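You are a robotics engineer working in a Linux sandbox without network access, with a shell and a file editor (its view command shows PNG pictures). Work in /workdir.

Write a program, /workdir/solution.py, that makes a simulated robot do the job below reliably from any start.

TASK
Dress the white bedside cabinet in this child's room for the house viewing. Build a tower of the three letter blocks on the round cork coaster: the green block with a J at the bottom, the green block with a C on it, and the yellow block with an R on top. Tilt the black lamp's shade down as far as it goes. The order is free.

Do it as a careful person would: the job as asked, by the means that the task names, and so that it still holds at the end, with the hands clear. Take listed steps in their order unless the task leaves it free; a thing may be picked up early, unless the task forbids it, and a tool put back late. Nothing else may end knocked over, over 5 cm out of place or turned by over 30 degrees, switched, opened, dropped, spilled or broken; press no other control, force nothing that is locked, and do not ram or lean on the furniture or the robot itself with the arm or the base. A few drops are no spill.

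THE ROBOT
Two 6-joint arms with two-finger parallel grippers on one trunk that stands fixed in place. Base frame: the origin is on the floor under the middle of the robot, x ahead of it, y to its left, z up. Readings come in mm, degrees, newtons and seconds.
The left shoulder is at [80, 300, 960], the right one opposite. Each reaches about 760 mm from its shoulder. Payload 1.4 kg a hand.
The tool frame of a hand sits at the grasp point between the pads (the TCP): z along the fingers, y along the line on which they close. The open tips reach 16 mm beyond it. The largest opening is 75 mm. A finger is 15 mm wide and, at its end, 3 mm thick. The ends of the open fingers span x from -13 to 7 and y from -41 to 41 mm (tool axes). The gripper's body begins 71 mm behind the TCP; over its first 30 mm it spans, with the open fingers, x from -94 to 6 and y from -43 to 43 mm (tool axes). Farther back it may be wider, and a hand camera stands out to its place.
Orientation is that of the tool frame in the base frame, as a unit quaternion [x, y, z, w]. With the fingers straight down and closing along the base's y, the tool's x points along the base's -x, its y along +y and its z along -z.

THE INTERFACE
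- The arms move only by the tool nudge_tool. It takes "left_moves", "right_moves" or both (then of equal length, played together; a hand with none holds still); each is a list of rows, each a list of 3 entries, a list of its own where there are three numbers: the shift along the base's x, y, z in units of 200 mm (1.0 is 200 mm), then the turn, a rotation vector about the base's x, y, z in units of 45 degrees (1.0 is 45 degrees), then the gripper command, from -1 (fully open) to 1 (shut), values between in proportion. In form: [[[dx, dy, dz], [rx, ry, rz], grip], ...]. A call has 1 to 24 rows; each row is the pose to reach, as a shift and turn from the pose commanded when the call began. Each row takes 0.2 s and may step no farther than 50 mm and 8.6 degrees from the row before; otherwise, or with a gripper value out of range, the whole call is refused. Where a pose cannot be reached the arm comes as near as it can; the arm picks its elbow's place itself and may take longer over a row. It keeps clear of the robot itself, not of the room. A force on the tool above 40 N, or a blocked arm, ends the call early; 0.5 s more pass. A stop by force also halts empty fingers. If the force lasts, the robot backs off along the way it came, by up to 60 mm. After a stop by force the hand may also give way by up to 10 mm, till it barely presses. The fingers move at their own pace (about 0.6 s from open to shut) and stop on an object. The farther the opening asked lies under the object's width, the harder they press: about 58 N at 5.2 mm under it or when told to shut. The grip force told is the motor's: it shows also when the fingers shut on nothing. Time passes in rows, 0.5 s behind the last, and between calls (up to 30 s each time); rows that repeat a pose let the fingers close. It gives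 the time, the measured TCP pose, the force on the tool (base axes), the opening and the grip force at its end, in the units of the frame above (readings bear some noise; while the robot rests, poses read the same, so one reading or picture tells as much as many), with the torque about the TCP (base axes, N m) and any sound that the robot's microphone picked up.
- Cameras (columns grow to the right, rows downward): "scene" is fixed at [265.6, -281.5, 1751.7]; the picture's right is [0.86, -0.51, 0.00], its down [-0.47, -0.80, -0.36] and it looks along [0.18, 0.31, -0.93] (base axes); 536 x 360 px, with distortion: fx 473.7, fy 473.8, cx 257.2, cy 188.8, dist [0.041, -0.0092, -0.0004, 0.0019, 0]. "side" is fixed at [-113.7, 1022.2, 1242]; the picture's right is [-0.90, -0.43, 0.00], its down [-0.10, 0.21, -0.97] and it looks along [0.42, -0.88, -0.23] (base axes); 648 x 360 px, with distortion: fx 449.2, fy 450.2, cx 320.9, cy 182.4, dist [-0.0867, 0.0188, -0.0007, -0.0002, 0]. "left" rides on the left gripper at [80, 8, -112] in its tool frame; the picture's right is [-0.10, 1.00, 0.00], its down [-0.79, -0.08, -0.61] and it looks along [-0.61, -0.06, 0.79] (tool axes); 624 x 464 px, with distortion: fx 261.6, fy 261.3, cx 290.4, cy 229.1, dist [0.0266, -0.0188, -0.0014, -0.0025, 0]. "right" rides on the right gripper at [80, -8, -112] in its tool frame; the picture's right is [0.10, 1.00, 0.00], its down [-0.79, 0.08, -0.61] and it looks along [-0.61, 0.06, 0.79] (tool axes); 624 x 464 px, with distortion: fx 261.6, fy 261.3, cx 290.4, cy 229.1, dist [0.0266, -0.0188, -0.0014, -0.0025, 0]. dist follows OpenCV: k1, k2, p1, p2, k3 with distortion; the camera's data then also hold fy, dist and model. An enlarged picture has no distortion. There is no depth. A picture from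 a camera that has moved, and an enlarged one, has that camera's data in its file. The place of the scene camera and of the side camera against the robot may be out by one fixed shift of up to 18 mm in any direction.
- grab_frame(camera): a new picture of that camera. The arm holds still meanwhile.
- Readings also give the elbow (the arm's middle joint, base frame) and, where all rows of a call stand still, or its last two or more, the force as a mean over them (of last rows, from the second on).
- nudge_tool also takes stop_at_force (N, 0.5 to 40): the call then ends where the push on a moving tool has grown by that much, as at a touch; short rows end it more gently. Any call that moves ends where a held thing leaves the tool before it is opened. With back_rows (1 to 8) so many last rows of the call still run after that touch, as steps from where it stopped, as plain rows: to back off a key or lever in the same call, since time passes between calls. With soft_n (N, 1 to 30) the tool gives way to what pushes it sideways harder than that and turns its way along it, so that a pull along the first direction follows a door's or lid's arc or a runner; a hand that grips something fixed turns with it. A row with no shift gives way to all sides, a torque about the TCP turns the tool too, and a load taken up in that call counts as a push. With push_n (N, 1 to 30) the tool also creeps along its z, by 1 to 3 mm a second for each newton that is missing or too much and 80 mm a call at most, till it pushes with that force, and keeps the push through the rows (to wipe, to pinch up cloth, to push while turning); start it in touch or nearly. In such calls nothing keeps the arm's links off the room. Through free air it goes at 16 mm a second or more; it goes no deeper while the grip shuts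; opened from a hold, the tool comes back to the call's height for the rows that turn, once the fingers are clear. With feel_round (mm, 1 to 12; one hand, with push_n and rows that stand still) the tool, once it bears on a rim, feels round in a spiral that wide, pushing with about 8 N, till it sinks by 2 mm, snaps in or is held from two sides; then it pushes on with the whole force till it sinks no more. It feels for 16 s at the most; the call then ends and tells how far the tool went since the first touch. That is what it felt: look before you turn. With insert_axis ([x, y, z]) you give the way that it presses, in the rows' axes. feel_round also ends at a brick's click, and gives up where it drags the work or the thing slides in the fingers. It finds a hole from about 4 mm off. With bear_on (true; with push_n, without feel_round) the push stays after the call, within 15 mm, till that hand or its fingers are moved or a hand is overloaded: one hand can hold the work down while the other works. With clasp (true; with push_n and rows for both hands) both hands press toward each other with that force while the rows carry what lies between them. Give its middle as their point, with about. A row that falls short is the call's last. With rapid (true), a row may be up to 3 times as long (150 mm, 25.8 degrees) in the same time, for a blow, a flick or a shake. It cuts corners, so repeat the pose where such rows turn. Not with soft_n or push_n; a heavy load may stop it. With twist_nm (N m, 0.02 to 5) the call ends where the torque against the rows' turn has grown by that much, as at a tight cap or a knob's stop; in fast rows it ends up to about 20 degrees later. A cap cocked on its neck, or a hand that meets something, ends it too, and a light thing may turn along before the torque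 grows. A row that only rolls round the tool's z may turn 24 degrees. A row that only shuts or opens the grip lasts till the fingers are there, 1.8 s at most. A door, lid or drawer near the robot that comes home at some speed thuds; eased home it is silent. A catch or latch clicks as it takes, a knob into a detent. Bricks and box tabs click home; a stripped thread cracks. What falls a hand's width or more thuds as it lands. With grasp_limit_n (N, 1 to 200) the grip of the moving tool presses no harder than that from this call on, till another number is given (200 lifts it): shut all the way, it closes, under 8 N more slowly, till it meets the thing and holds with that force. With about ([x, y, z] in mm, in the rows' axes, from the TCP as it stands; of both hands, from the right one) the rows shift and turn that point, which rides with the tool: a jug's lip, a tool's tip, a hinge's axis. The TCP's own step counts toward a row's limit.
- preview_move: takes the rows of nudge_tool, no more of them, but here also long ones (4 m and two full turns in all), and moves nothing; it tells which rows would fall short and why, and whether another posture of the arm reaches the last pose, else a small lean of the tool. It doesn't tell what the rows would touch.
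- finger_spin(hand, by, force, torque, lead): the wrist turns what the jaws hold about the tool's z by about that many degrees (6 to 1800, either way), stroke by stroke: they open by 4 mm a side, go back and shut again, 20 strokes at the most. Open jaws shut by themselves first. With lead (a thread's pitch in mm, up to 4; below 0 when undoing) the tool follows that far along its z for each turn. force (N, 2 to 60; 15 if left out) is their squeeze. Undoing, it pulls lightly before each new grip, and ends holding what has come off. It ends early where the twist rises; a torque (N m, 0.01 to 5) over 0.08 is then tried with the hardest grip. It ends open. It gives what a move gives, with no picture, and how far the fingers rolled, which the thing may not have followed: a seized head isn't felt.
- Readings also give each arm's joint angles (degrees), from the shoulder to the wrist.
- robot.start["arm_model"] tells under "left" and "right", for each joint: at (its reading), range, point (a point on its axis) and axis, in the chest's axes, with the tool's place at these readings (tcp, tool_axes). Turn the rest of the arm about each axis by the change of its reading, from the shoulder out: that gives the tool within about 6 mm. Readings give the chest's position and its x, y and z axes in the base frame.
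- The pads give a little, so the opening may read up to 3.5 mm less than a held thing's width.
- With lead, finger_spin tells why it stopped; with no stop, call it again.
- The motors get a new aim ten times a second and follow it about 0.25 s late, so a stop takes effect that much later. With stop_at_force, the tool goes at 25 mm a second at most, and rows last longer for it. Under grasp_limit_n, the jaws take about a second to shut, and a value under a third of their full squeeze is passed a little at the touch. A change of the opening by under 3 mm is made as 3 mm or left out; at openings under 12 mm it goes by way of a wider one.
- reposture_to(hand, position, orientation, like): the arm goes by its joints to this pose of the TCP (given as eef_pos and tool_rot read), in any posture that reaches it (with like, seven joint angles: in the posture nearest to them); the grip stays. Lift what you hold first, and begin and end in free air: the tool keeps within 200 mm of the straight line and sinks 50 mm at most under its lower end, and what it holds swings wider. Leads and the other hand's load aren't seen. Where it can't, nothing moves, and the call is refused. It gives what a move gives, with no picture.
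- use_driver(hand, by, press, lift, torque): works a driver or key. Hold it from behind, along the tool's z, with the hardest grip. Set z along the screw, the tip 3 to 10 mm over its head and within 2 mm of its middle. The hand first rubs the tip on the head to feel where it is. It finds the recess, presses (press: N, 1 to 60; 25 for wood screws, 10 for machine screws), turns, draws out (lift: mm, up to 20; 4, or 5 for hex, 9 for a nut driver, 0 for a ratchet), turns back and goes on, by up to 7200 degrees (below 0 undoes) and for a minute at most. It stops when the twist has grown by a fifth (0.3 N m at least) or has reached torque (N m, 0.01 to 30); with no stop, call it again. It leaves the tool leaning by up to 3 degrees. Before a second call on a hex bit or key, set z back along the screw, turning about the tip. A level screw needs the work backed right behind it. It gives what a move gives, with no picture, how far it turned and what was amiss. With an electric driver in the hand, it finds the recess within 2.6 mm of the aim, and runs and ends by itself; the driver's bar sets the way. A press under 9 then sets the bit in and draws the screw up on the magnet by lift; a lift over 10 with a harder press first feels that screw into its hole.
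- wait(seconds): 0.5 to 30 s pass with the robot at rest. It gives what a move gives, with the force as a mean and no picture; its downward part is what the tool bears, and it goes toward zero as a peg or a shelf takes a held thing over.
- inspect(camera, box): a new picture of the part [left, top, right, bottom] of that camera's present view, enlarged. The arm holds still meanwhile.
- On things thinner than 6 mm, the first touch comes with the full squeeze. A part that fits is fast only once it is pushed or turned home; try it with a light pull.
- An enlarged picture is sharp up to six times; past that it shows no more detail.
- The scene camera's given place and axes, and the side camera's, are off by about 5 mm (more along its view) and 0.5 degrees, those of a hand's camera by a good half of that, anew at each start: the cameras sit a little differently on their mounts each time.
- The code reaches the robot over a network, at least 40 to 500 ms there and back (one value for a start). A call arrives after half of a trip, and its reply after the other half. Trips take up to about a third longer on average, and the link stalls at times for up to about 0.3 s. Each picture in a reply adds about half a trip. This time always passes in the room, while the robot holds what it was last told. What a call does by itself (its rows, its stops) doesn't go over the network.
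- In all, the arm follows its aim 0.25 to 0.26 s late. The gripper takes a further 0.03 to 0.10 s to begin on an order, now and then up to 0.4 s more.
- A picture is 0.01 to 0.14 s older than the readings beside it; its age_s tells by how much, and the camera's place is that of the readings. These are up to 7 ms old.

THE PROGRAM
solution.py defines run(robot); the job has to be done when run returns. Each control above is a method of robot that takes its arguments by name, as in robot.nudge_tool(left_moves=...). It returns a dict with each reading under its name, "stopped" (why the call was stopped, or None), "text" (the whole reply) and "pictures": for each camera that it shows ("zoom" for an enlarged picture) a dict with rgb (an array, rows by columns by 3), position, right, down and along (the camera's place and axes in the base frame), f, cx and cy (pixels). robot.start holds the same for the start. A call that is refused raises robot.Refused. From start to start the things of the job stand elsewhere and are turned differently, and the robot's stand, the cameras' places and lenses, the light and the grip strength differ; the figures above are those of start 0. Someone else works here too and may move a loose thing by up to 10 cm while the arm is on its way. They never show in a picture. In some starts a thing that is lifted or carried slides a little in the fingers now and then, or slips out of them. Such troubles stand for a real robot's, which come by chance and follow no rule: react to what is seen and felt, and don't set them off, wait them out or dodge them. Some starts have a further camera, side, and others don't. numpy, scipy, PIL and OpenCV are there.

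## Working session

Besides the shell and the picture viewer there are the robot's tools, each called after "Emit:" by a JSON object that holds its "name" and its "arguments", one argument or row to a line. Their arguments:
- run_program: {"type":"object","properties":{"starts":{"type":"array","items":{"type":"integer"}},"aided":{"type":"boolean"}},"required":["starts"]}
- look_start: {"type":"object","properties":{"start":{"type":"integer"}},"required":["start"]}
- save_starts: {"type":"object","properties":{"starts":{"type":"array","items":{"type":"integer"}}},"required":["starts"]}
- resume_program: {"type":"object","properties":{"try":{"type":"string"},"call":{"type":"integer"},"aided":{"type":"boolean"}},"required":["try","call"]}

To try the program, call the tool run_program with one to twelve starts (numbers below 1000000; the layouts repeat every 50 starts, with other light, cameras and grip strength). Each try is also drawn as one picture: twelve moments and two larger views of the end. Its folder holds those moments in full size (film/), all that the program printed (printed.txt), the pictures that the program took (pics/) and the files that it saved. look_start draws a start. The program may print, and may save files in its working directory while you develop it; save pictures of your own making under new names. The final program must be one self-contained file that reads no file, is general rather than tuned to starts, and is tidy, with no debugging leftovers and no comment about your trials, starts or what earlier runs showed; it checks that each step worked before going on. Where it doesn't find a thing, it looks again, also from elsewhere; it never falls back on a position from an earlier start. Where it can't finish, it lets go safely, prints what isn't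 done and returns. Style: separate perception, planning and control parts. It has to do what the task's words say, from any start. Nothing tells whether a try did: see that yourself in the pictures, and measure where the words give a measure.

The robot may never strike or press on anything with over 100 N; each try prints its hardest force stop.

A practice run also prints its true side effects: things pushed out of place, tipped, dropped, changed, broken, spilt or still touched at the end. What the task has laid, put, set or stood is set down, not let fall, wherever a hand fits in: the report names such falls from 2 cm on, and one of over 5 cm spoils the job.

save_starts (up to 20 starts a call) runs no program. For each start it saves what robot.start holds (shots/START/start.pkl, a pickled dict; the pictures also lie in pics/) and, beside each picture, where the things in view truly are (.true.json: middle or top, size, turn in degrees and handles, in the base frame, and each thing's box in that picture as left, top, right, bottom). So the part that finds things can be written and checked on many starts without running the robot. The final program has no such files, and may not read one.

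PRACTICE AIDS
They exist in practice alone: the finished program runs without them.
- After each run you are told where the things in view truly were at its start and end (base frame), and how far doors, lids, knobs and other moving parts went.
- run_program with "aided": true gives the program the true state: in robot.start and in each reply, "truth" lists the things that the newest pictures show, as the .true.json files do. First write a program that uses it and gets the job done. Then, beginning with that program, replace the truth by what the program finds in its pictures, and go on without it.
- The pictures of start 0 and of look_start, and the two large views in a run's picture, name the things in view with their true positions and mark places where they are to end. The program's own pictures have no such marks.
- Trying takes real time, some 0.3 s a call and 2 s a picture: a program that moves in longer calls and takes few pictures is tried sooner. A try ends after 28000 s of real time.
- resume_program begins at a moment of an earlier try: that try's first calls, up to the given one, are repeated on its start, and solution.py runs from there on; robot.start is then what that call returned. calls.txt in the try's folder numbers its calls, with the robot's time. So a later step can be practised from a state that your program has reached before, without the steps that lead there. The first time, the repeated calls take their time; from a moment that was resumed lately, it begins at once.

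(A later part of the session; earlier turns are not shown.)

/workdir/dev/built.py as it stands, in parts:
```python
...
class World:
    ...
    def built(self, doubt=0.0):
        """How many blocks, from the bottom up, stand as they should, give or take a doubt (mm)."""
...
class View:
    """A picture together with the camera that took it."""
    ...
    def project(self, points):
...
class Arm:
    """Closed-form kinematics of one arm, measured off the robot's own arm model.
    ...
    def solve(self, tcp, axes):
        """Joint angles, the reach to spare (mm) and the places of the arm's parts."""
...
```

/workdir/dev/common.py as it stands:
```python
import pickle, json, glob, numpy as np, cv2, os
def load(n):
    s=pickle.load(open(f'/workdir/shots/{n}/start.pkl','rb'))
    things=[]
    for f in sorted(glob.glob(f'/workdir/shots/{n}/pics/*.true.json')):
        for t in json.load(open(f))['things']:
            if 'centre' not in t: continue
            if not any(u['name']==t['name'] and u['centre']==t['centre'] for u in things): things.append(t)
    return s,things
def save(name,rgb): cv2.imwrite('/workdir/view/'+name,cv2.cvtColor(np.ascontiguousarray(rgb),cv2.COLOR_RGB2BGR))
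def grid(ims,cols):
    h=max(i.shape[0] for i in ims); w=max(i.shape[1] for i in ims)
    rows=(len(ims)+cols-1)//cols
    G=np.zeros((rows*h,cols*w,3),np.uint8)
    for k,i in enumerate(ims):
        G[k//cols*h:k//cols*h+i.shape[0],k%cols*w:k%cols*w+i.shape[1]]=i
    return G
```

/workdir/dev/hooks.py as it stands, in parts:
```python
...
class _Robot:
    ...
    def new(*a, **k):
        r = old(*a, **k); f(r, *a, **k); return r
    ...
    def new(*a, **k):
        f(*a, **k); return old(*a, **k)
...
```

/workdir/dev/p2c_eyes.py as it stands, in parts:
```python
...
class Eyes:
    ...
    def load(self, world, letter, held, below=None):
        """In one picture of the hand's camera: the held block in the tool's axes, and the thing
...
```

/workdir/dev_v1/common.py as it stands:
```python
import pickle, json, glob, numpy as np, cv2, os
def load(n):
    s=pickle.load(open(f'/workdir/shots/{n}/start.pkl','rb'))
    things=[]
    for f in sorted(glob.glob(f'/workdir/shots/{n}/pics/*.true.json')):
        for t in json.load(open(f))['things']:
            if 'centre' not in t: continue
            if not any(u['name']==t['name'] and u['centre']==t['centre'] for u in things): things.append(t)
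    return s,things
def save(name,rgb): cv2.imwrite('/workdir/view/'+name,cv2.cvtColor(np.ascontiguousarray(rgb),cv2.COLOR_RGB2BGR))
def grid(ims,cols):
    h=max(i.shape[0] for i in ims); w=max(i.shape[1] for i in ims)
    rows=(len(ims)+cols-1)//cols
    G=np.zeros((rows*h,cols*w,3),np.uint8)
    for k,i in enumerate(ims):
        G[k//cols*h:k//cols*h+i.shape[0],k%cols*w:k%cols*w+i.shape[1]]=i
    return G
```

```bash
cd /workdir/dev; cat show.py; python show.py 014_start16 71 75 80 81; grep -A0 "^\[ \(71\|75\|80\|81\)" ../runs/014_start16/out.txt | grep cube
```

```text
# show.py RUN call call ... : overlays of the fits on the pictures
from common import *
import sys
exec(open('/workdir/dev/built.py').read())
def un(x):
    if isinstance(x,tuple) and x[0]=='Cube': return Cube(x[1],x[2])
    if isinstance(x,tuple) and x[0]=='Lamp': return Lamp(*x[1:])
    if isinstance(x,list): return [un(y) for y in x]
    return x
def fits(run):
    F,P=pickle.load(open(f'/workdir/runs/{run}/fits.pkl','rb')); out=[]
    for kind,n,d,args,r in F:
        v=object.__new__(View); v.__dict__.update(d); v.rgb=P[n].astype(np.float32); out.append((kind,n,v,un(args),un(r)))
    return out
def dots(im,v,p,col):
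    for u in v.project(p): cv2.circle(im,(int(u[0]*16),int(u[1]*16)),16,col,-1,cv2.LINE_AA,4)
def overlay(F,n):
    im=None
    for kind,m,v,args,r in F:
        if m!=n: continue
        if im is None: im=v.rgb.astype(np.uint8).copy()
        if kind=='find_cube':
            c=r if r is not None else args[1][0]
            _,_,(p,_,o,_)=visible_frames(v,c,frame_samples(5),hidden_by(v,args[-1])); dots(im,v,p,(255,0,0) if r is not None else (0,0,255))
        if kind=='find_coaster':
            c=r if r is not None else args[0]
            for z in (0,6): dots(im,v,c+50*heading(np.arange(0,360,6.))-z*UP,(255,0,0) if r is not None else (0,0,255))
        if kind=='fit_lamp': dots(im,v,lamp_outline(r[0],v.position)[0](r[0]),(255,0,0))
    cv2.putText(im,str(n),(5,22),0,.7,(255,255,0),2); return im
if __name__=='__main__':
    F=fits(sys.argv[1]); save('z.png',grid([overlay(F,int(n)) for n in sys.argv[2:]],3))
[ 71    83s]      cube green Cube([677.7 133.6 754.8] yaw -24.2 lean 0.3) q (0.91, 0.35, 0.18, 0.00)
[ 75    89s]      cube green Cube([682.7 132.7 749.1] yaw -24.1 lean 0.4) q (1.00, 1.00, 1.00, 1.00, 0.38)
[ 80    95s]      cube green Cube([686.  133.4 738.8] yaw -23.6 lean 1.8) q (1.00, 1.00, 1.00, 1.00, 0.00)
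[ 81    95s]      cube green Cube([598.5  63.2 775.9] yaw -24.9 lean 2.5) q (1.00, 0.70, 0.70, 0.43, 0.36)
```

View /workdir/view/z.png

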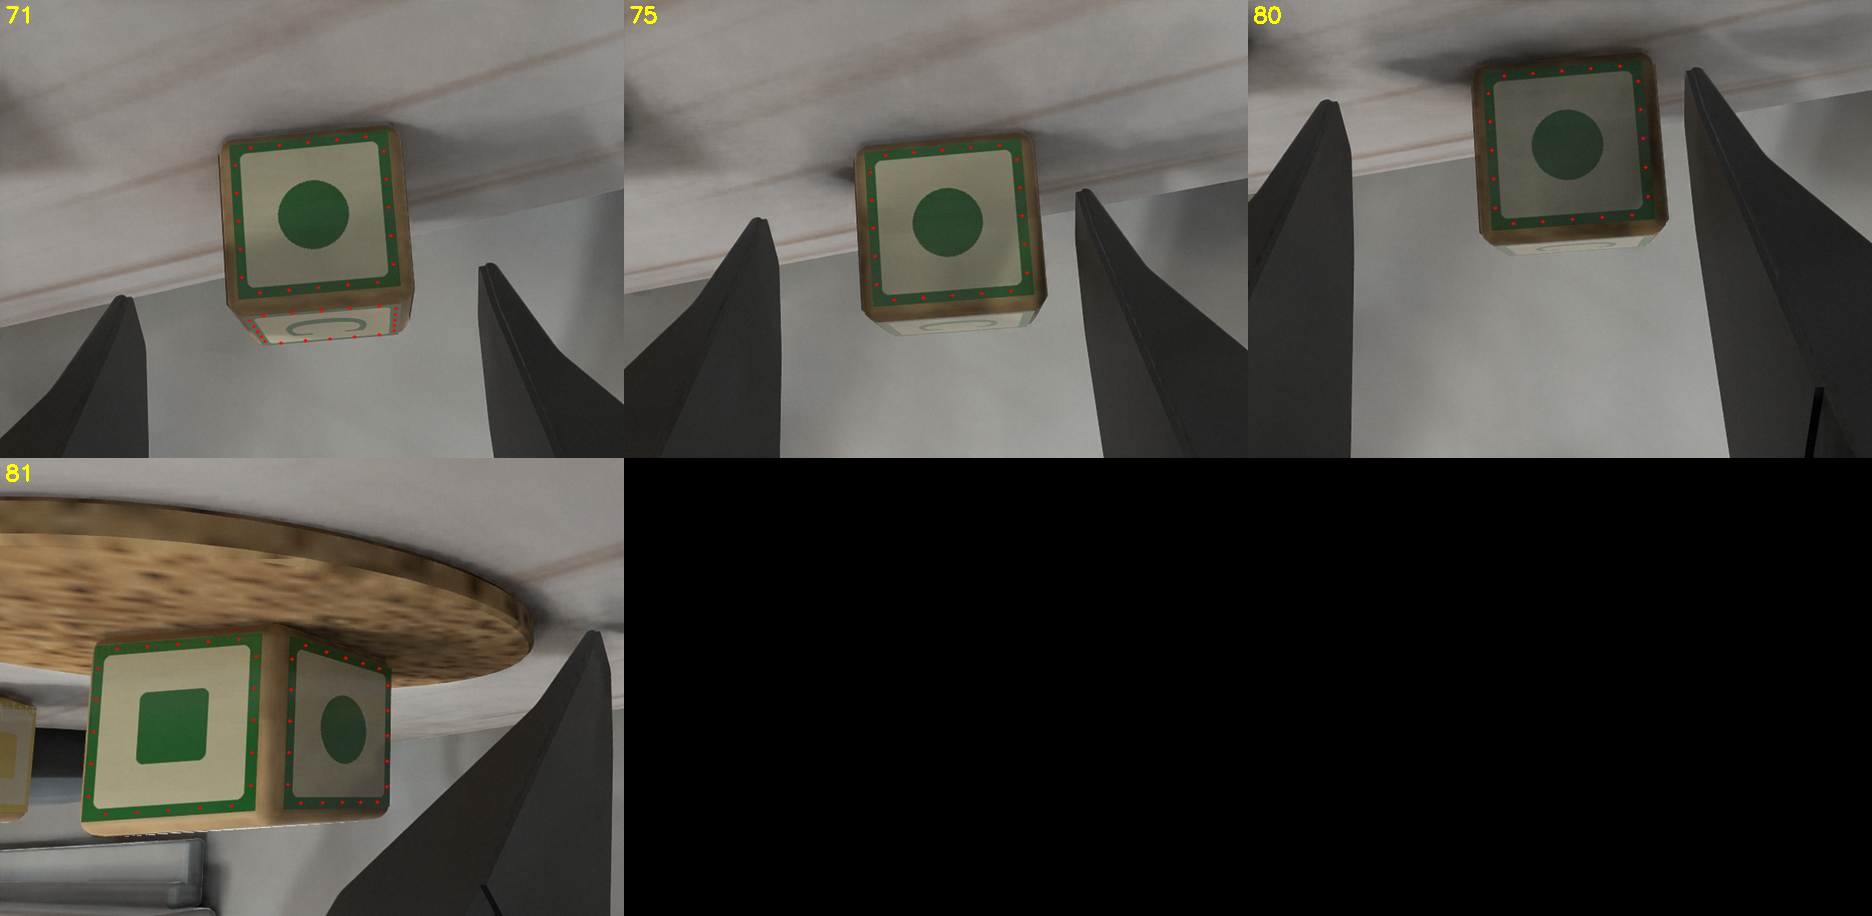

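```bash
cd /workdir; python - <<'E'
from PIL import Image
import glob
ims=[Image.open('start0/pics/000_side.png')]
for s in (3,16,20,26):
    f=glob.glob(f'shots/{s}/pics/*side.png')
    if f: ims.append(Image.open(f[0]))
ims=[i.resize((int(i.width*1.4),int(i.height*1.4)),Image.LANCZOS) for i in ims[:4]]
W=max(i.width for i in ims);H=max(i.height for i in ims)
o=Image.new('RGB',(2*W,H*((len(ims)+1)//2)))
for k,i in enumerate(ims): o.paste(i,((k%2)*W,(k//2)*H))
o.save('view/z.png')
import pickle
st=pickle.load(open('shots/16/start.pkl','rb'))
print(st['arm_model']['left'])
E
```

```text
{'at': [0.29, 26.63, 0.0, 91.9, 60.81, 90.31, -0.29], 'range': [[-148.0, 173.0], [-88.0, 118.0], [0.0, 0.0], [2.0, 175.0], [-88.0, 88.0], [2.0, 178.0], [-118.0, 118.0]], 'point': [[60.0, 300.0, -40.9], [80.0, 299.9, 0.0], [80.0, 299.9, 0.0], [198.3, 299.3, 236.0], [442.2, 298.0, 171.7], [482.6, 297.8, 98.1], [443.5, 298.2, 62.4]], 'axis': [[0.0, 0.0, -1.0], [0.0051, 1.0, 0.0], [0.0, 0.0, 0.0], [0.0051, 1.0, 0.0], [0.0051, 1.0, 0.0], [0.9999, -0.0051, 0.0115], [-0.0115, -0.0054, 0.9999]], 'slides': [False, False, False, False, False, False, False], 'tcp': [401.0, 299.4, -69.1], 'tool_axes': [[-0.9999, 0.0101, -0.0114], [0.01, 0.9999, 0.0055], [0.0115, 0.0054, -0.9999]]}
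```

View /workdir/view/z.png

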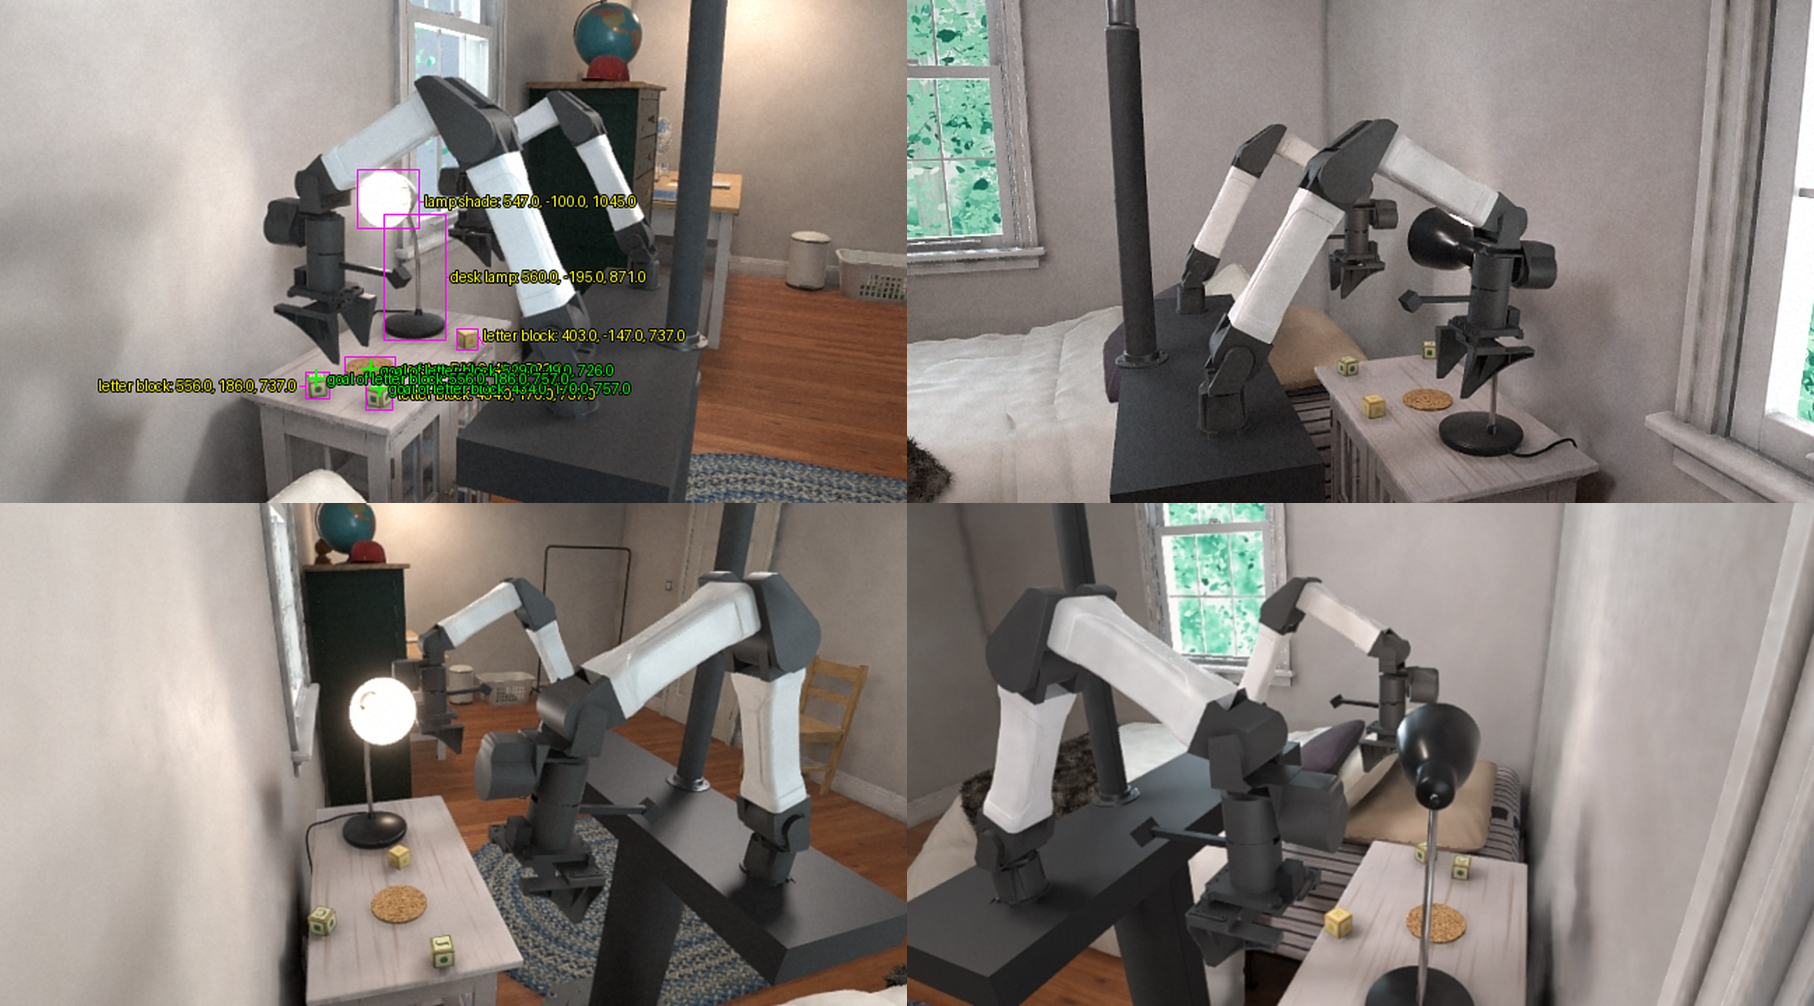

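```bash
cd /workdir/dev; cat common.py | head -40; cat > s10.py <<'E'
from common import *
exec(open('/workdir/dev/built.py').read())
ims=[]
for s in (16,3,20,26):
    st=pickle.load(open(f'/workdir/shots/{s}/start.pkl','rb'))
    for cam in ('scene','side'):
        if cam not in st['pictures']: continue
        v=View(st['pictures'][cam]); im=np.clip(v.rgb*1.6,0,255).astype(np.uint8).copy()
        for x,col in ((180,(255,0,0)),(220,(0,255,0)),(260,(0,0,255))):
            for y in range(-440,441,20):
                u=v.project(np.array([x,y,893.])); cv2.circle(im,(int(u[0]),int(u[1])),1,col,-1)
        ims.append(cv2.resize(im,(648,400)))
save('z.png',grid(ims[:6],2))
E
python s10.py
```

```text
import pickle, json, glob, numpy as np, cv2, os
def load(n):
    s=pickle.load(open(f'/workdir/shots/{n}/start.pkl','rb'))
    things=[]
    for f in sorted(glob.glob(f'/workdir/shots/{n}/pics/*.true.json')):
        for t in json.load(open(f))['things']:
            if 'centre' not in t: continue
            if not any(u['name']==t['name'] and u['centre']==t['centre'] for u in things): things.append(t)
    return s,things
def save(name,rgb): cv2.imwrite('/workdir/view/'+name,cv2.cvtColor(np.ascontiguousarray(rgb),cv2.COLOR_RGB2BGR))
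def grid(ims,cols):
    h=max(i.shape[0] for i in ims); w=max(i.shape[1] for i in ims)
    rows=(len(ims)+cols-1)//cols
    G=np.zeros((rows*h,cols*w,3),np.uint8)
    for k,i in enumerate(ims):
        G[k//cols*h:k//cols*h+i.shape[0],k%cols*w:k%cols*w+i.shape[1]]=i
    return G
```

View /workdir/view/z.png

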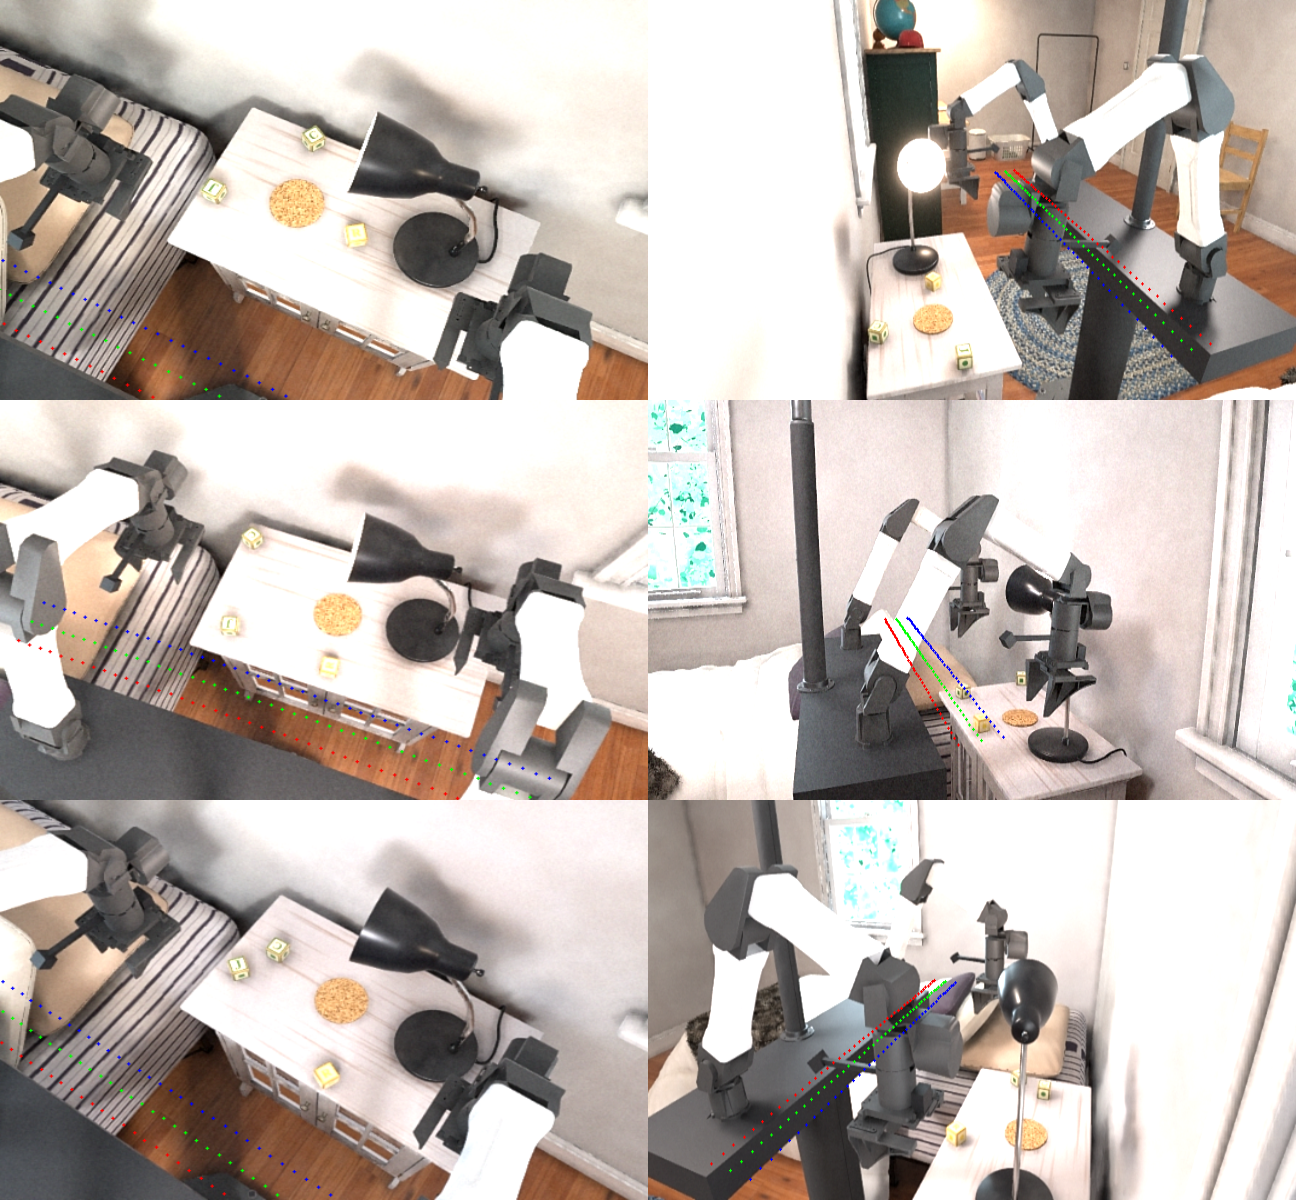

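```bash
cd /workdir/dev; cat > s9.py <<'E'
import pickle,sys,numpy as np
from scipy.spatial.transform import Rotation as Ro
np.set_printoptions(precision=1,suppress=True,linewidth=200)
M,st=pickle.load(open(f'/workdir/runs/{sys.argv[1]}/moves.pkl','rb'))
a,b=int(sys.argv[2]),int(sys.argv[3])
c=np.array(st['left_eef_pos']); R=Ro.from_quat(st['left_tool_rot'])
for i,(k,r) in enumerate(M[:b]):
    rows=k['left_moves']; c=c+np.array(rows[-1][0])*200; R=Ro.from_rotvec(np.array(rows[-1][1])*45,degrees=True)*R
    p=np.array(r['left_eef_pos']); Q=Ro.from_quat(r['left_tool_rot'])
    if i>=a: print(i,len(rows),'cmd',c,'read-cmd',p-c,(Q*R.inv()).as_rotvec(degrees=True),r['left_joint angles'],r['stopped'] and r['stopped'][:20])
    if r['stopped']: c=p;R=Q
E
python s9.py 014_start16 24 50
```

```text
24 5 cmd [567.6  85.5 795.2] read-cmd [-3.1  0.1 -9.6] [0.5 1.  0.2] [23.1, 58.8, 0.0, 62.3, 34.0, 89.6, -2.9] None
25 3 cmd [567.6  85.5 795.2] read-cmd [-3.   0.2 -9.5] [0.5 1.  0.2] [23.1, 58.7, 0.0, 62.3, 34.0, 89.6, -2.9] None
26 9 cmd [675.4 126.6 788.7] read-cmd [-0.2 -1.1  6.5] [-0.1 -0.3  0.4] [13.1, 61.2, 0.0, 68.8, -2.2, 76.9, -9.9] None
27 3 cmd [672.7 127.8 772.6] read-cmd [-1.6 -2.1  4.8] [-0.1 -0.2  0.2] [13.1, 63.1, 0.0, 68.6, -2.4, 76.5, -10.3] None
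28 4 cmd [673.9 129.  754.6] read-cmd [-1.8 -1.7  4.7] [-0.   0.3  0. ] [13.0, 65.7, 0.0, 67.6, -3.5, 76.5, -10.3] None
29 22 cmd [382.5 295.9 884.6] read-cmd [4.8 1.  0.4] [ 0.2 -0.5  0.4] [-8.7, -1.2, 0.0, 133.0, 18.3, 63.0, -35.7] None
30 4 cmd [354.7 305.5 898.4] read-cmd [ 1.1 -0.2 -1.6] [0.2 0.3 0.3] [-11.7, -6.9, 0.0, 134.2, 26.9, 61.5, -39.4] None
31 3 cmd [354.7 305.5 898.4] read-cmd [ 1.1 -0.2 -1.5] [0.2 0.3 0.3] [-11.7, -7.0, 0.0, 134.2, 26.9, 61.5, -39.4] None
32 22 cmd [637.8 153.1 772.5] read-cmd [1.1 1.8 6.2] [-0.1 -0.5 -0.1] [12.4, 59.1, 0.0, 69.3, 11.6, 81.5, -9.5] None
33 3 cmd [637.8 151.2 764.8] read-cmd [1.6 1.4 5.6] [-0.1 -0.5 -0. ] [12.8, 60.8, 0.0, 67.6, 12.3, 82.2, -9.0] None
34 7 cmd [662.  139.6 743.1] read-cmd [2.2 1.9 6.1] [-0.3 -0.7 -0.1] [13.3, 70.5, 0.0, 53.1, 17.1, 82.4, -8.8] None
35 6 cmd [683.7 129.7 722.2] read-cmd [ -6.9   4.1 -12.7] [ 0.6  2.3 -0.1] [13.8, 87.5, 0.0, 26.0, 30.4, 82.9, -8.5] None
36 5 cmd [692.5 127.8 741. ] read-cmd [2.9 1.1 3.1] [-0.  -0.7  0.1] [13.8, 81.5, 0.0, 33.3, 22.8, 82.9, -8.4] None
37 5 cmd [682.7 130.8 725.2] read-cmd [2.9 0.3 3. ] [ 0.1 -0.3  0.1] [13.8, 84.6, 0.0, 28.9, 27.7, 82.7, -8.4] None
38 4 cmd [687.9 130.3 723.2] read-cmd [ -6.1   2.6 -15.9] [0.6 1.7 0.2] [13.7, 89.1, 0.0, 23.8, 29.9, 82.7, -8.4] None
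39 5 cmd [694.7 128.7 738.4] read-cmd [ 3.3 -0.3  3.7] [-0.1 -0.7  0.2] [13.7, 87.9, 0.0, 20.1, 30.8, 82.4, -8.4] None
40 5 cmd [685.2 131.6 718.7] read-cmd [ 1.6 -1.5  1.1] [-0.  -0.4  0.1] [13.8, 88.5, 0.0, 22.7, 30.3, 82.4, -8.4] None
41 3 cmd [687.  132.8 721.3] read-cmd [ -7.8   0.1 -15.3] [0.6 2.1 0.1] [13.7, 91.3, 0.0, 19.1, 33.4, 82.4, -8.4] None
42 22 cmd [393.1 291.7 882. ] read-cmd [26.2 -8.6 10.6] [-0.6 -8.3 -3.4] [-6.5, 2.2, 0.0, 130.0, 13.0, 61.2, -36.2] stopped in row 22 (l
43 6 cmd [367.3 307.7 895.8] read-cmd [-13.7  -2.5 -13.5] [-0.3  3.2  0.7] [-11.9, -3.3, 0.0, 133.5, 27.3, 61.3, -39.3] stopped in row 6 (le
44 4 cmd [367.3 307.7 895.8] read-cmd [2.9 1.1 1.3] [ 0.3 -0.3  0.3] [-12.1, -3.6, 0.0, 131.1, 26.7, 60.8, -39.9] None
45 3 cmd [367.3 307.7 895.8] read-cmd [3.4 1.3 1.9] [ 0.3 -0.4  0.3] [-12.2, -3.6, 0.0, 131.0, 26.7, 60.8, -39.9] None
46 21 cmd [631.4 153.6 764.9] read-cmd [ 9.2  3.4 12.5] [ 0.7 -2.   0. ] [11.9, 56.6, 0.0, 77.9, -0.1, 80.7, -9.5] None
47 3 cmd [625.6 151.5 754.2] read-cmd [11.6  4.4 15.6] [ 0.7 -2.2  0.3] [12.1, 57.5, 0.0, 77.6, 0.4, 80.7, -8.5] None
48 7 cmd [650.3 137.2 729.7] read-cmd [10.   3.3 14.2] [ 0.3 -2.3  0.1] [13.1, 66.7, 0.0, 65.2, 3.8, 81.2, -8.2] None
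49 3 cmd [652.  138.3 730.6] read-cmd [ 9.3  2.5 13.4] [ 0.2 -2.3 -0. ] [13.1, 66.9, 0.0, 64.7, 4.1, 81.1, -8.2] None
```

```bash
cd /workdir/dev; cat > s11.py <<'E'
from common import *
exec(open('/workdir/dev/built.py').read().split('# ---------------- dev hooks')[0])
np.set_printoptions(precision=1,suppress=True,linewidth=200)
M,st=pickle.load(open('/workdir/runs/014_start16/moves.pkl','rb'))
arm=Arm(st,'left')
c=np.array(st['left_eef_pos']); R=Rotation.from_quat(st['left_tool_rot'])
for i,(k,r) in enumerate(M[:43]):
    rows=k['left_moves']
    if i in (29,42):
        for row in rows:
            p=c+np.array(row[0])*200; Q=Rotation.from_rotvec(np.array(row[1])*45,degrees=True)*R
            a,sp,_=arm.solve(p,Q.as_matrix()); print(p,a,round(sp,1))
        print(r['left_joint angles'], arm.solve(np.array(r['left_eef_pos']),Rotation.from_quat(r['left_tool_rot']).as_matrix())[0])
    c=c+np.array(rows[-1][0])*200; R=Rotation.from_rotvec(np.array(rows[-1][1])*45,degrees=True)*R
print(M[42][0]['left_moves'])
pickle.dump(M[42][0],open('/tmp/m42.pkl','wb'))
E
python s11.py
```

```text
[663.9 134.8 759. ] [-12.4  63.6  58.1   8.4 -14.   11.1] 64.9
[653.5 140.8 763.6] [-12.   60.8  62.5   7.4 -14.4  11.6] 74.7
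[642.5 147.2 768.5] [-11.5  57.8  66.8   6.6 -14.8  12.1] 85.2
[630.5 154.2 773.8] [-11.   54.8  71.1   5.9 -15.3  12.7] 96.3
[617.3 161.8 779.7] [-10.4  51.6  75.6   5.5 -15.8  13.4] 108.3
[603.  170.2 786. ] [ -9.7  48.2  80.1   5.2 -16.4  14.2] 121.1
[587.4 179.2 792.9] [ -8.9  44.5  84.7   5.2 -17.   15.1] 134.6
[570.8 188.8 800.3] [ -8.   40.7  89.2   5.5 -17.7  16.2] 148.6
[553.4 198.8 808. ] [ -7.   36.8  93.6   6.2 -18.4  17.3] 162.7
[535.5 209.1 816. ] [ -5.9  32.7  97.8   7.2 -19.2  18.6] 176.6
[517.5 219.5 824. ] [ -4.7  28.6 101.6   8.7 -20.1  20. ] 189.9
[499.7 229.7 831.9] [ -3.4  24.6 105.1  10.5 -20.9  21.6] 202.3
[482.5 239.5 839.5] [ -2.   20.7 108.2  12.6 -21.8  23.2] 213.4
[466.1 248.8 846.8] [ -0.6  17.  110.8  15.  -22.6  24.8] 223.0
[450.9 257.5 853.6] [  0.8  13.5 113.   17.5 -23.4  26.5] 231.3
[436.9 265.4 859.9] [  2.2  10.3 114.8  20.1 -24.2  28.1] 238.1
[424.1 272.6 865.6] [  3.6   7.4 116.3  22.7 -24.9  29.7] 243.6
[412.6 279.1 870.9] [  4.9   4.8 117.5  25.3 -25.6  31.3] 248.1
[401.9 285.1 875.7] [  6.2   2.5 118.4  27.8 -26.2  32.9] 251.6
[392.  290.6 880.2] [  7.5   0.3 119.1  30.3 -26.8  34.4] 254.5
[382.5 295.9 884.6] [  8.8  -1.8 119.7  32.8 -27.4  36. ] 256.8
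[382.5 295.9 884.6] [  8.8  -1.8 119.7  32.8 -27.4  36. ] 256.8
[-8.7, -1.2, 0.0, 133.0, 18.3, 63.0, -35.7] [  8.7  -1.2 119.2  32.  -27.   35.6]
[669.7 140.2 727.7] [-13.1  76.4  31.9  33.6  -8.3   9.1] 19.9
[657.4 146.4 733.9] [-12.7  71.2  41.1  29.8  -8.8   9.7] 32.8
[645.1 152.9 740.4] [-12.3  66.8  48.6  26.9  -9.3  10.3] 45.6
[632.2 159.7 747.4] [-11.8  62.6  55.3  24.6  -9.9  11. ] 58.9
[618.4 167.2 754.9] [-11.2  58.5  61.7  22.6 -10.6  11.7] 73.0
[603.6 175.2 763.2] [-10.5  54.3  67.8  21.  -11.3  12.6] 87.7
[587.8 183.7 772. ] [ -9.8  50.   73.7  19.7 -12.2  13.6] 103.1
[571.2 192.8 781.3] [ -8.9  45.7  79.4  18.8 -13.1  14.8] 118.9
[553.9 202.2 790.9] [ -7.9  41.4  84.8  18.3 -14.1  16. ] 134.8
[536.4 211.9 800.8] [ -6.9  37.   89.8  18.1 -15.1  17.4] 150.3
[518.9 221.5 810.6] [ -5.7  32.7  94.3  18.5 -16.2  18.8] 165.1
[501.7 230.9 820.2] [ -4.4  28.5  98.4  19.2 -17.3  20.4] 178.8
[485.3 239.9 829.4] [ -3.1  24.5 102.   20.3 -18.5  22. ] 191.1
[469.9 248.4 838.1] [ -1.7  20.8 105.   21.8 -19.6  23.6] 201.9
[455.6 256.4 846.1] [ -0.4  17.3 107.6  23.4 -20.7  25.3] 211.1
[442.6 263.6 853.5] [  1.   14.1 109.7  25.3 -21.7  26.9] 218.7
[430.9 270.2 860.2] [  2.3  11.2 111.4  27.2 -22.7  28.5] 225.0
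[420.3 276.2 866.2] [  3.6   8.7 112.7  29.1 -23.6  30.1] 230.0
[410.6 281.6 871.8] [  4.8   6.4 113.8  31.1 -24.5  31.6] 234.1
[401.7 286.7 877. ] [  6.1   4.2 114.7  33.  -25.3  33. ] 237.4
[393.1 291.7 882. ] [  7.3   2.2 115.4  35.  -26.1  34.6] 240.1
[393.1 291.7 882. ] [  7.3   2.2 115.4  35.  -26.1  34.6] 240.1
[-6.5, 2.2, 0.0, 130.0, 13.0, 61.2, -36.2] [  6.5   2.2 116.3  26.8 -28.8  36.1]
[[[-0.08639436196372344, 0.036911891224430636, 0.03184305776168401], [-0.0004635297323982238, 0.002614486556642043, -0.007287413428746909], -0.6000000000000001], [[-0.14782598615172163, 0.06817828204695119, 0.0627532990566317], [-0.0009617467100472075, 0.005318958513028579, -0.014849293697091013], -0.6000000000000001], [[-0.2093698066530459, 0.10043292427620458, 0.09523658871641487], [-0.0015155781632066427, 0.008200258810960929, -0.022933792056098516], -0.6000000000000001], [[-0.2739312151665257, 0.13480278455364897, 0.13016777519690037], [-0.0021463706315939957, 0.011327362322563145, -0.03174335210109471], -0.6000000000000001], [[-0.3429290152389251, 0.17189842556602555, 0.16806629304510123], [-0.002875113056619416, 0.014744866001237096, -0.0414167922418073], -0.6000000000000001], [[-0.4169388880547916, 0.21195346693770276, 0.20910977513334955], [-0.0037217478153724406, 0.018468595454120162, -0.05201703380452491], -0.6000000000000001], [[-0.49585876447370253, 0.2548609341663517, 0.25313876833859583], [-0.0047044224980250975, 0.022483764463995297, -0.06352554767333694], -0.6000000000000001], [[-0.5790047359257567, 0.3002085453460295, 0.29968375678105247], [-0.005838487030417262, 0.0267459092018942, -0.0758439998743065], -0.6000000000000001], [[-0.6652135936542055, 0.3473309002157306, 0.34801874360166607], [-0.0071350676216511, 0.031184584477595614, -0.0888029440341234], -0.6000000000000001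], [[-0.7529692522035714, 0.3953800144975162, 0.3972379938494078], [-0.008599179851921403, 0.035709573325978815, -0.10217679037289311], -0.6000000000000001], [[-0.8405527024234323, 0.44340959157248505, 0.44634815889166135], [-0.010227585301375994, 0.04021913017472136, -0.11570373109855439], -0.6000000000000001], [[-0.9262069899381865, 0.4904653233041252, 0.494365200433125], [-0.012006908949428149, 0.04460954790690997, -0.12910887055997036], -0.6000000000000001], [[-1.0083036672376062, 0.5356722151112939, 0.5404047157153349], [-0.013912810297458429, 0.048785110842575266, -0.1421285346980004], -0.6000000000000001], [[-1.0854943780606143, 0.5783104746673008, 0.5837560497249228], [-0.015911077017092632, 0.05266730127876761, -0.15453364086306406], -0.6000000000000001], [[-1.1568315182385904, 0.6178737674055556, 0.6239347205228489], [-0.017961235756711158, 0.056202050625265385, -0.16615009770787156], -0.6000000000000001], [[-1.221845907441721, 0.6541067851099039, 0.6607125280845009], [-0.02002262577658907, 0.05936398034949008, -0.17687445835203514], -0.6000000000000001], [[-1.280576137671954, 0.6870217524336492, 0.6941279249099136], [-0.022062045920706624, 0.06215702318981174, -0.18668344132560402], -0.6000000000000001], [[-1.3335511524406238, 0.7168947823250592, 0.7244795416228539], [-0.024061428269183678, 0.06461146410626765, -0.1956364374605339], -0.6000000000000001], [[-1.3817321582760818, 0.7442431200416838, 0.7523041297730874], [-0.026023858180317876, 0.06677805100026785, -0.2038707154150437], -0.6000000000000001], [[-1.4264216033312769, 0.7697843840650772, 0.7783388695647113], [-0.02797674418654995, 0.06872013458666186, -0.21158969415102957], -0.6000000000000001], [[-1.4691470845791352, 0.7943798281959574, 0.8034685727974449], [-0.02997180334946429, 0.07050470933643573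, -0.21904531288622364], -0.6000000000000001], [[-1.4691470845791352, 0.7943798281959574, 0.8034685727974449], [-0.02997180334946429, 0.07050470933643573, -0.21904531288622364], -0.6000000000000001]]
```

```bash
cd /workdir; cp solution.py dev/solution_dev_keep.py; python - <<'E'
import pickle
k=pickle.load(open('/tmp/m42.pkl','rb'))
open('/workdir/solution.py','w').write(f'''
ROWS={k['left_moves']!r}
def run(robot):
    robot.grab_frame(camera="side")
    r=robot.nudge_tool(left_moves=ROWS[:17])
    print(r["stopped"], r["left_eef_pos"], r["left_joint angles"], r["left_contact_force"])
    robot.grab_frame(camera="side"); robot.grab_frame(camera="left")
    r=robot.wait(seconds=3)
    print(r["stopped"], r["left_eef_pos"], r["left_joint angles"], r["left_contact_force"])
    robot.grab_frame(camera="side"); robot.grab_frame(camera="left")
''')
E
ls runs
```

```text
013_start10
013_start11
013_start16
013_start17
013_start2
013_start3
013_start39
013_start5
013_start6
013_start7
013_start8
013_start9
014_start16
014_start18
014_start19
014_start20
014_start21
014_start22
014_start24
014_start25
014_start26
014_start29
014_start3
014_start8
```

Emit:
{"name": "resume_program", "arguments": {
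  "try": "014_start16",
  "call": 82,
  "aided": true
}}

```text
start 16: the program ran to its end; ended at 105 s after 7 calls; force stops 0; side effects: none; picture: runs/015_start16/film.png
truly, at the start (base frame, mm): letter block middle [543.0, 207.0, 737.0], turned 87.0 degrees; coaster top [590.0, 65.0, 726.0], turned 27.0 degrees; letter block middle [723.0, 96.0, 737.0], turned -30.0 degrees; letter block middle [572.0, -59.0, 737.0], turned -55.0 degrees; lamp shade middle [597.0, -100.0, 1045.0], turned to 33.0 degrees (shut -30.0, open 35.0); desk lamp middle [610.0, -195.0, 871.0], turned -82.0 degrees; lamp switch middle [609.0, -191.0, 1037.0], turned to 90.0 degrees (shut 0.0, open 90.0); coaster middle [590.0, 65.0, 723.0], turned 27.0 degrees
truly, at the end (base frame, mm): letter block middle [591.0, 62.0, 743.0], turned 67.0 degrees; coaster top [589.0, 63.0, 726.0], turned 29.0 degrees; letter block middle [684.0, 131.0, 737.0], turned -24.0 degrees; letter block middle [572.0, -59.0, 737.0], turned -55.0 degrees; lamp shade middle [597.0, -100.0, 1045.0], turned to 33.0 degrees (shut -30.0, open 35.0); coaster middle [589.0, 63.0, 723.0], turned 29.0 degrees; lamp switch middle [609.0, -191.0, 1037.0], turned to 90.0 degrees (shut 0.0, open 90.0); desk lamp middle [610.0, -195.0, 871.0], turned -82.0 degrees
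truly, parts that move: lamp shade turns from -30 (shut) to 35 (open) degrees: 33 at the start, 33 to 33 on the way, 33 at the end; lamp switch turns from 0 (shut) to 90 (open) degrees: 90 at the start, 90 to 90 on the way, 90 at the end; cabinet left door turns from 0 (shut) to 105 (open) degrees: 0 at the start, 0 to 0 on the way, 0 at the end; tide pools book cover turns from 0 (shut) to 180 (open) degrees: -0 at the start, -0 to -0 on the way, -0 at the end; cabinet right door turns from 0 (shut) to 105 (open) degrees: 0 at the start, 0 to 0 on the way, 0 at the end
stopped in row 17 (left hand): the arm was blocked (hand on the robot's body); the commanded pose is now the measured one [449.7, 263.9, 869.9] [-1.7, 10.5, 0.0, 126.5, 6.2, 66.1, -28.9] [-3.3, -0.4, -3.0]
None [445.5, 264.1, 868.4] [-1.7, 10.5, 0.0, 126.4, 7.6, 66.3, -28.8] [-2.6, -0.5, -1.8]
```

```bash
cd /workdir; ls runs/015_start16/pics | tail -12; python - <<'E'
from PIL import Image
import glob
f=sorted(glob.glob('runs/015_start16/pics/*.png'))[-6:]
print(f)
ims=[Image.open(x) for x in f]
W=648;H=464
o=Image.new('RGB',(3*W,2*H))
for k,i in enumerate(ims): o.paste(i,((k%3)*W,(k//3)*H))
o.save('view/z.png')
E
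```

```text
098_zoom.json
098_zoom.png
100_side.json
100_side.png
102_side.json
102_side.png
103_left.json
103_left.png
106_side.json
106_side.png
107_left.json
107_left.png
['runs/015_start16/pics/098_zoom.png', 'runs/015_start16/pics/100_side.png', 'runs/015_start16/pics/102_side.png', 'runs/015_start16/pics/103_left.png', 'runs/015_start16/pics/106_side.png', 'runs/015_start16/pics/107_left.png']
```

View /workdir/view/z.png

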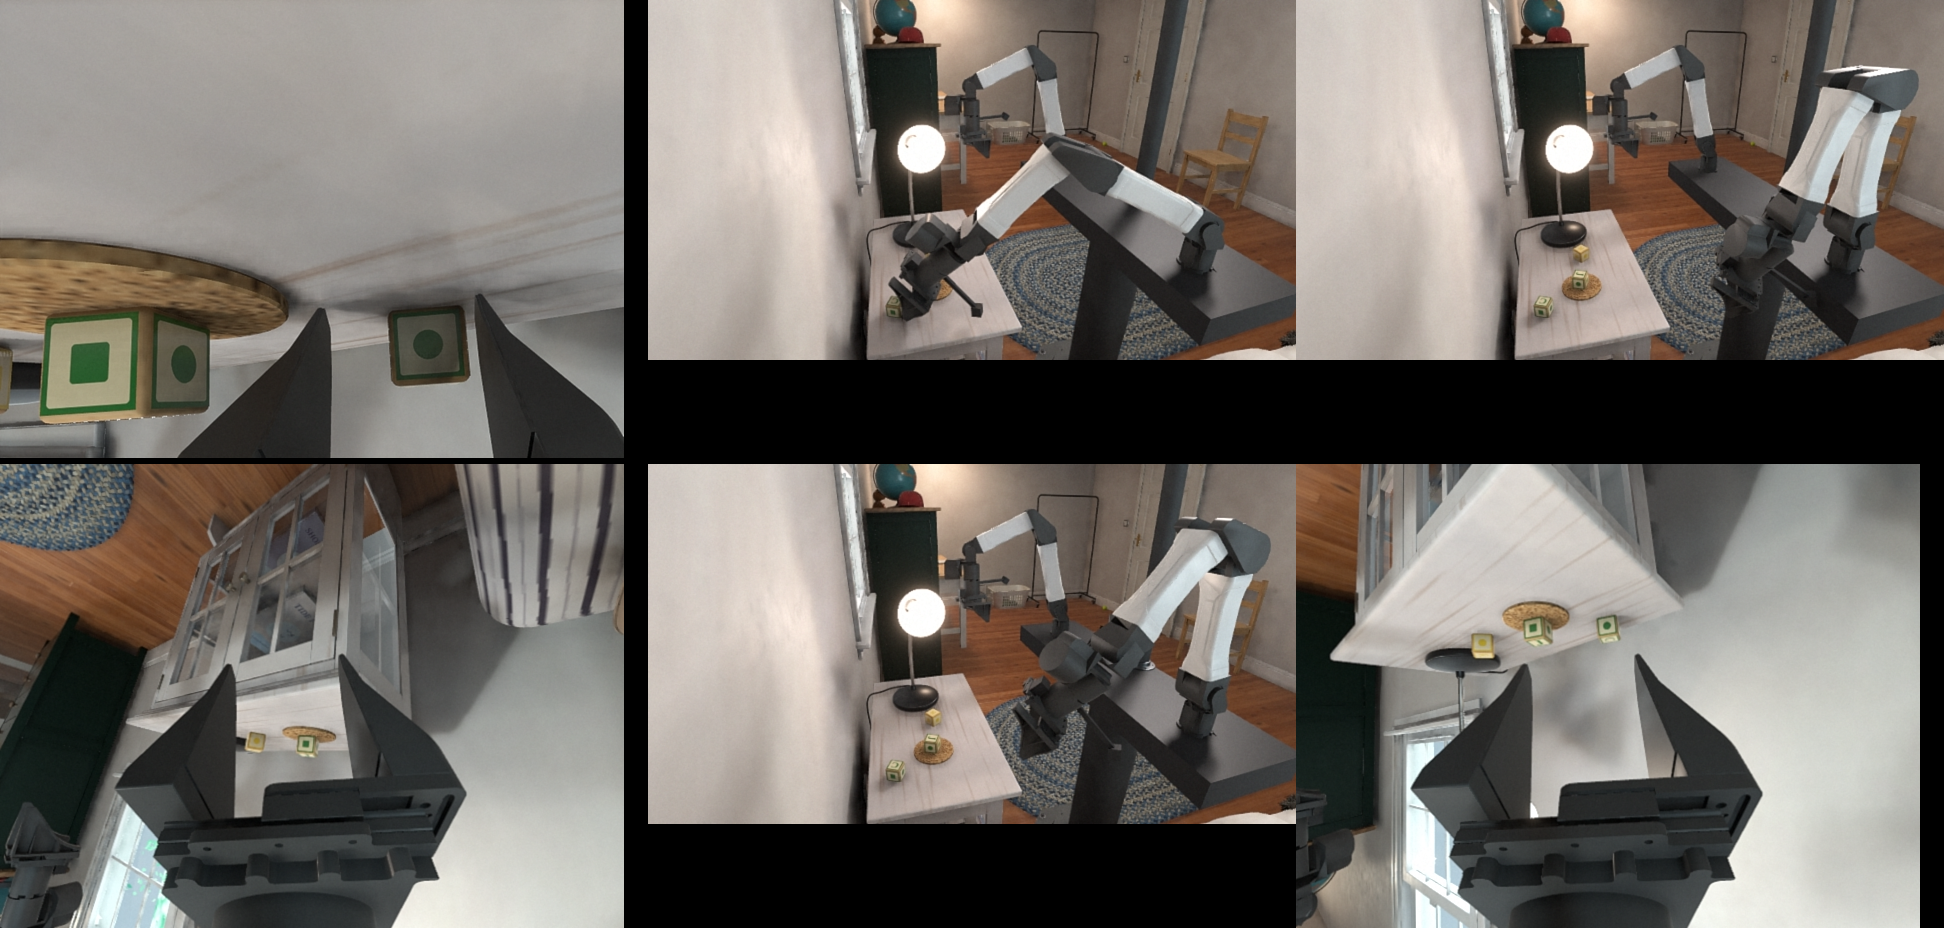

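```bash
cd /workdir; cat > solution.py <<'E'
import numpy as np, pickle
def run(robot):
    log=[]
    def shot(tag):
        r=robot.grab_frame(camera="left"); log.append((tag,r.get("t"),r["pictures"]["left"]))
    def move(d,n):
        d=np.array(d,float)/200
        r=robot.nudge_tool(left_moves=[[(d*min(1,(k+1)/n)).tolist(),[0,0,0],-0.6] for k in range(n+1)])
        print(r["t"],r["stopped"], r["left_eef_pos"], r["left_joint angles"])
    def watch(tag):
        shot(tag); shot(tag)
        for s in (0.5,0.5,1,2):
            r=robot.wait(seconds=s); print(r["t"],r["left_eef_pos"]); shot(tag)
    shot("a")
    move((-130,60,70),7); watch("back")
    move((130,-60,-60),7); watch("out")
    move((-230,120,110),11); watch("far back")
    pickle.dump(log,open("log.pkl","wb"))
E
```

```text
(no output)
```

Emit:
{"name": "resume_program", "arguments": {
  "try": "014_start16",
  "call": 71,
  "aided": true
}}

```text
start 16: the program ran to its end; ended at 112 s after 34 calls; force stops 0; side effects: none; picture: runs/016_start16/film.png
truly, at the start (base frame, mm): letter block middle [543.0, 207.0, 737.0], turned 87.0 degrees; coaster top [590.0, 65.0, 726.0], turned 27.0 degrees; letter block middle [723.0, 96.0, 737.0], turned -30.0 degrees; letter block middle [572.0, -59.0, 737.0], turned -55.0 degrees; lamp shade middle [597.0, -100.0, 1045.0], turned to 33.0 degrees (shut -30.0, open 35.0); desk lamp middle [610.0, -195.0, 871.0], turned -82.0 degrees; lamp switch middle [609.0, -191.0, 1037.0], turned to 90.0 degrees (shut 0.0, open 90.0); coaster middle [590.0, 65.0, 723.0], turned 27.0 degrees
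truly, at the end (base frame, mm): letter block middle [592.0, 63.0, 743.0], turned 65.0 degrees; coaster top [590.0, 65.0, 726.0], turned 27.0 degrees; letter block middle [684.0, 131.0, 737.0], turned -24.0 degrees; letter block middle [572.0, -59.0, 737.0], turned -55.0 degrees; lamp shade middle [597.0, -100.0, 1045.0], turned to 33.0 degrees (shut -30.0, open 35.0); coaster middle [590.0, 65.0, 723.0], turned 27.0 degrees; lamp switch middle [609.0, -191.0, 1037.0], turned to 90.0 degrees (shut 0.0, open 90.0); desk lamp middle [610.0, -195.0, 871.0], turned -82.0 degrees
truly, parts that move: lamp shade turns from -30 (shut) to 35 (open) degrees: 33 at the start, 33 to 33 on the way, 33 at the end; lamp switch turns from 0 (shut) to 90 (open) degrees: 90 at the start, 90 to 90 on the way, 90 at the end; cabinet left door turns from 0 (shut) to 105 (open) degrees: 0 at the start, 0 to 0 on the way, 0 at the end; tide pools book cover turns from 0 (shut) to 180 (open) degrees: -0 at the start, -0 to -0 on the way, -0 at the end; cabinet right door turns from 0 (shut) to 105 (open) degrees: 0 at the start, 0 to 0 on the way, 0 at the end
85.4 None [533.2, 198.7, 809.5] [9.9, 34.5, 0.0, 106.5, 1.0, 80.6, -11.2]
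86.7 [533.1, 198.8, 809.4]
87.9 [533.1, 198.8, 809.4]
89.7 [533.0, 198.9, 809.4]
92.4 [532.9, 199.0, 809.4]
94.7 None [668.9, 138.8, 764.5] [13.5, 70.3, 0.0, 50.2, 19.8, 82.5, -8.8]
96.0 [666.5, 139.1, 761.0]
97.2 [666.4, 139.0, 760.8]
99.0 [666.3, 139.1, 760.6]
101.7 [666.0, 139.2, 760.4]
104.8 None [437.2, 259.1, 863.7] [2.0, 8.4, 0.0, 129.8, 4.4, 75.9, -17.7]
106.1 [437.1, 259.1, 863.6]
107.3 [437.1, 259.2, 863.6]
109.0 [437.0, 259.2, 863.5]
111.8 [436.8, 259.3, 863.5]
```

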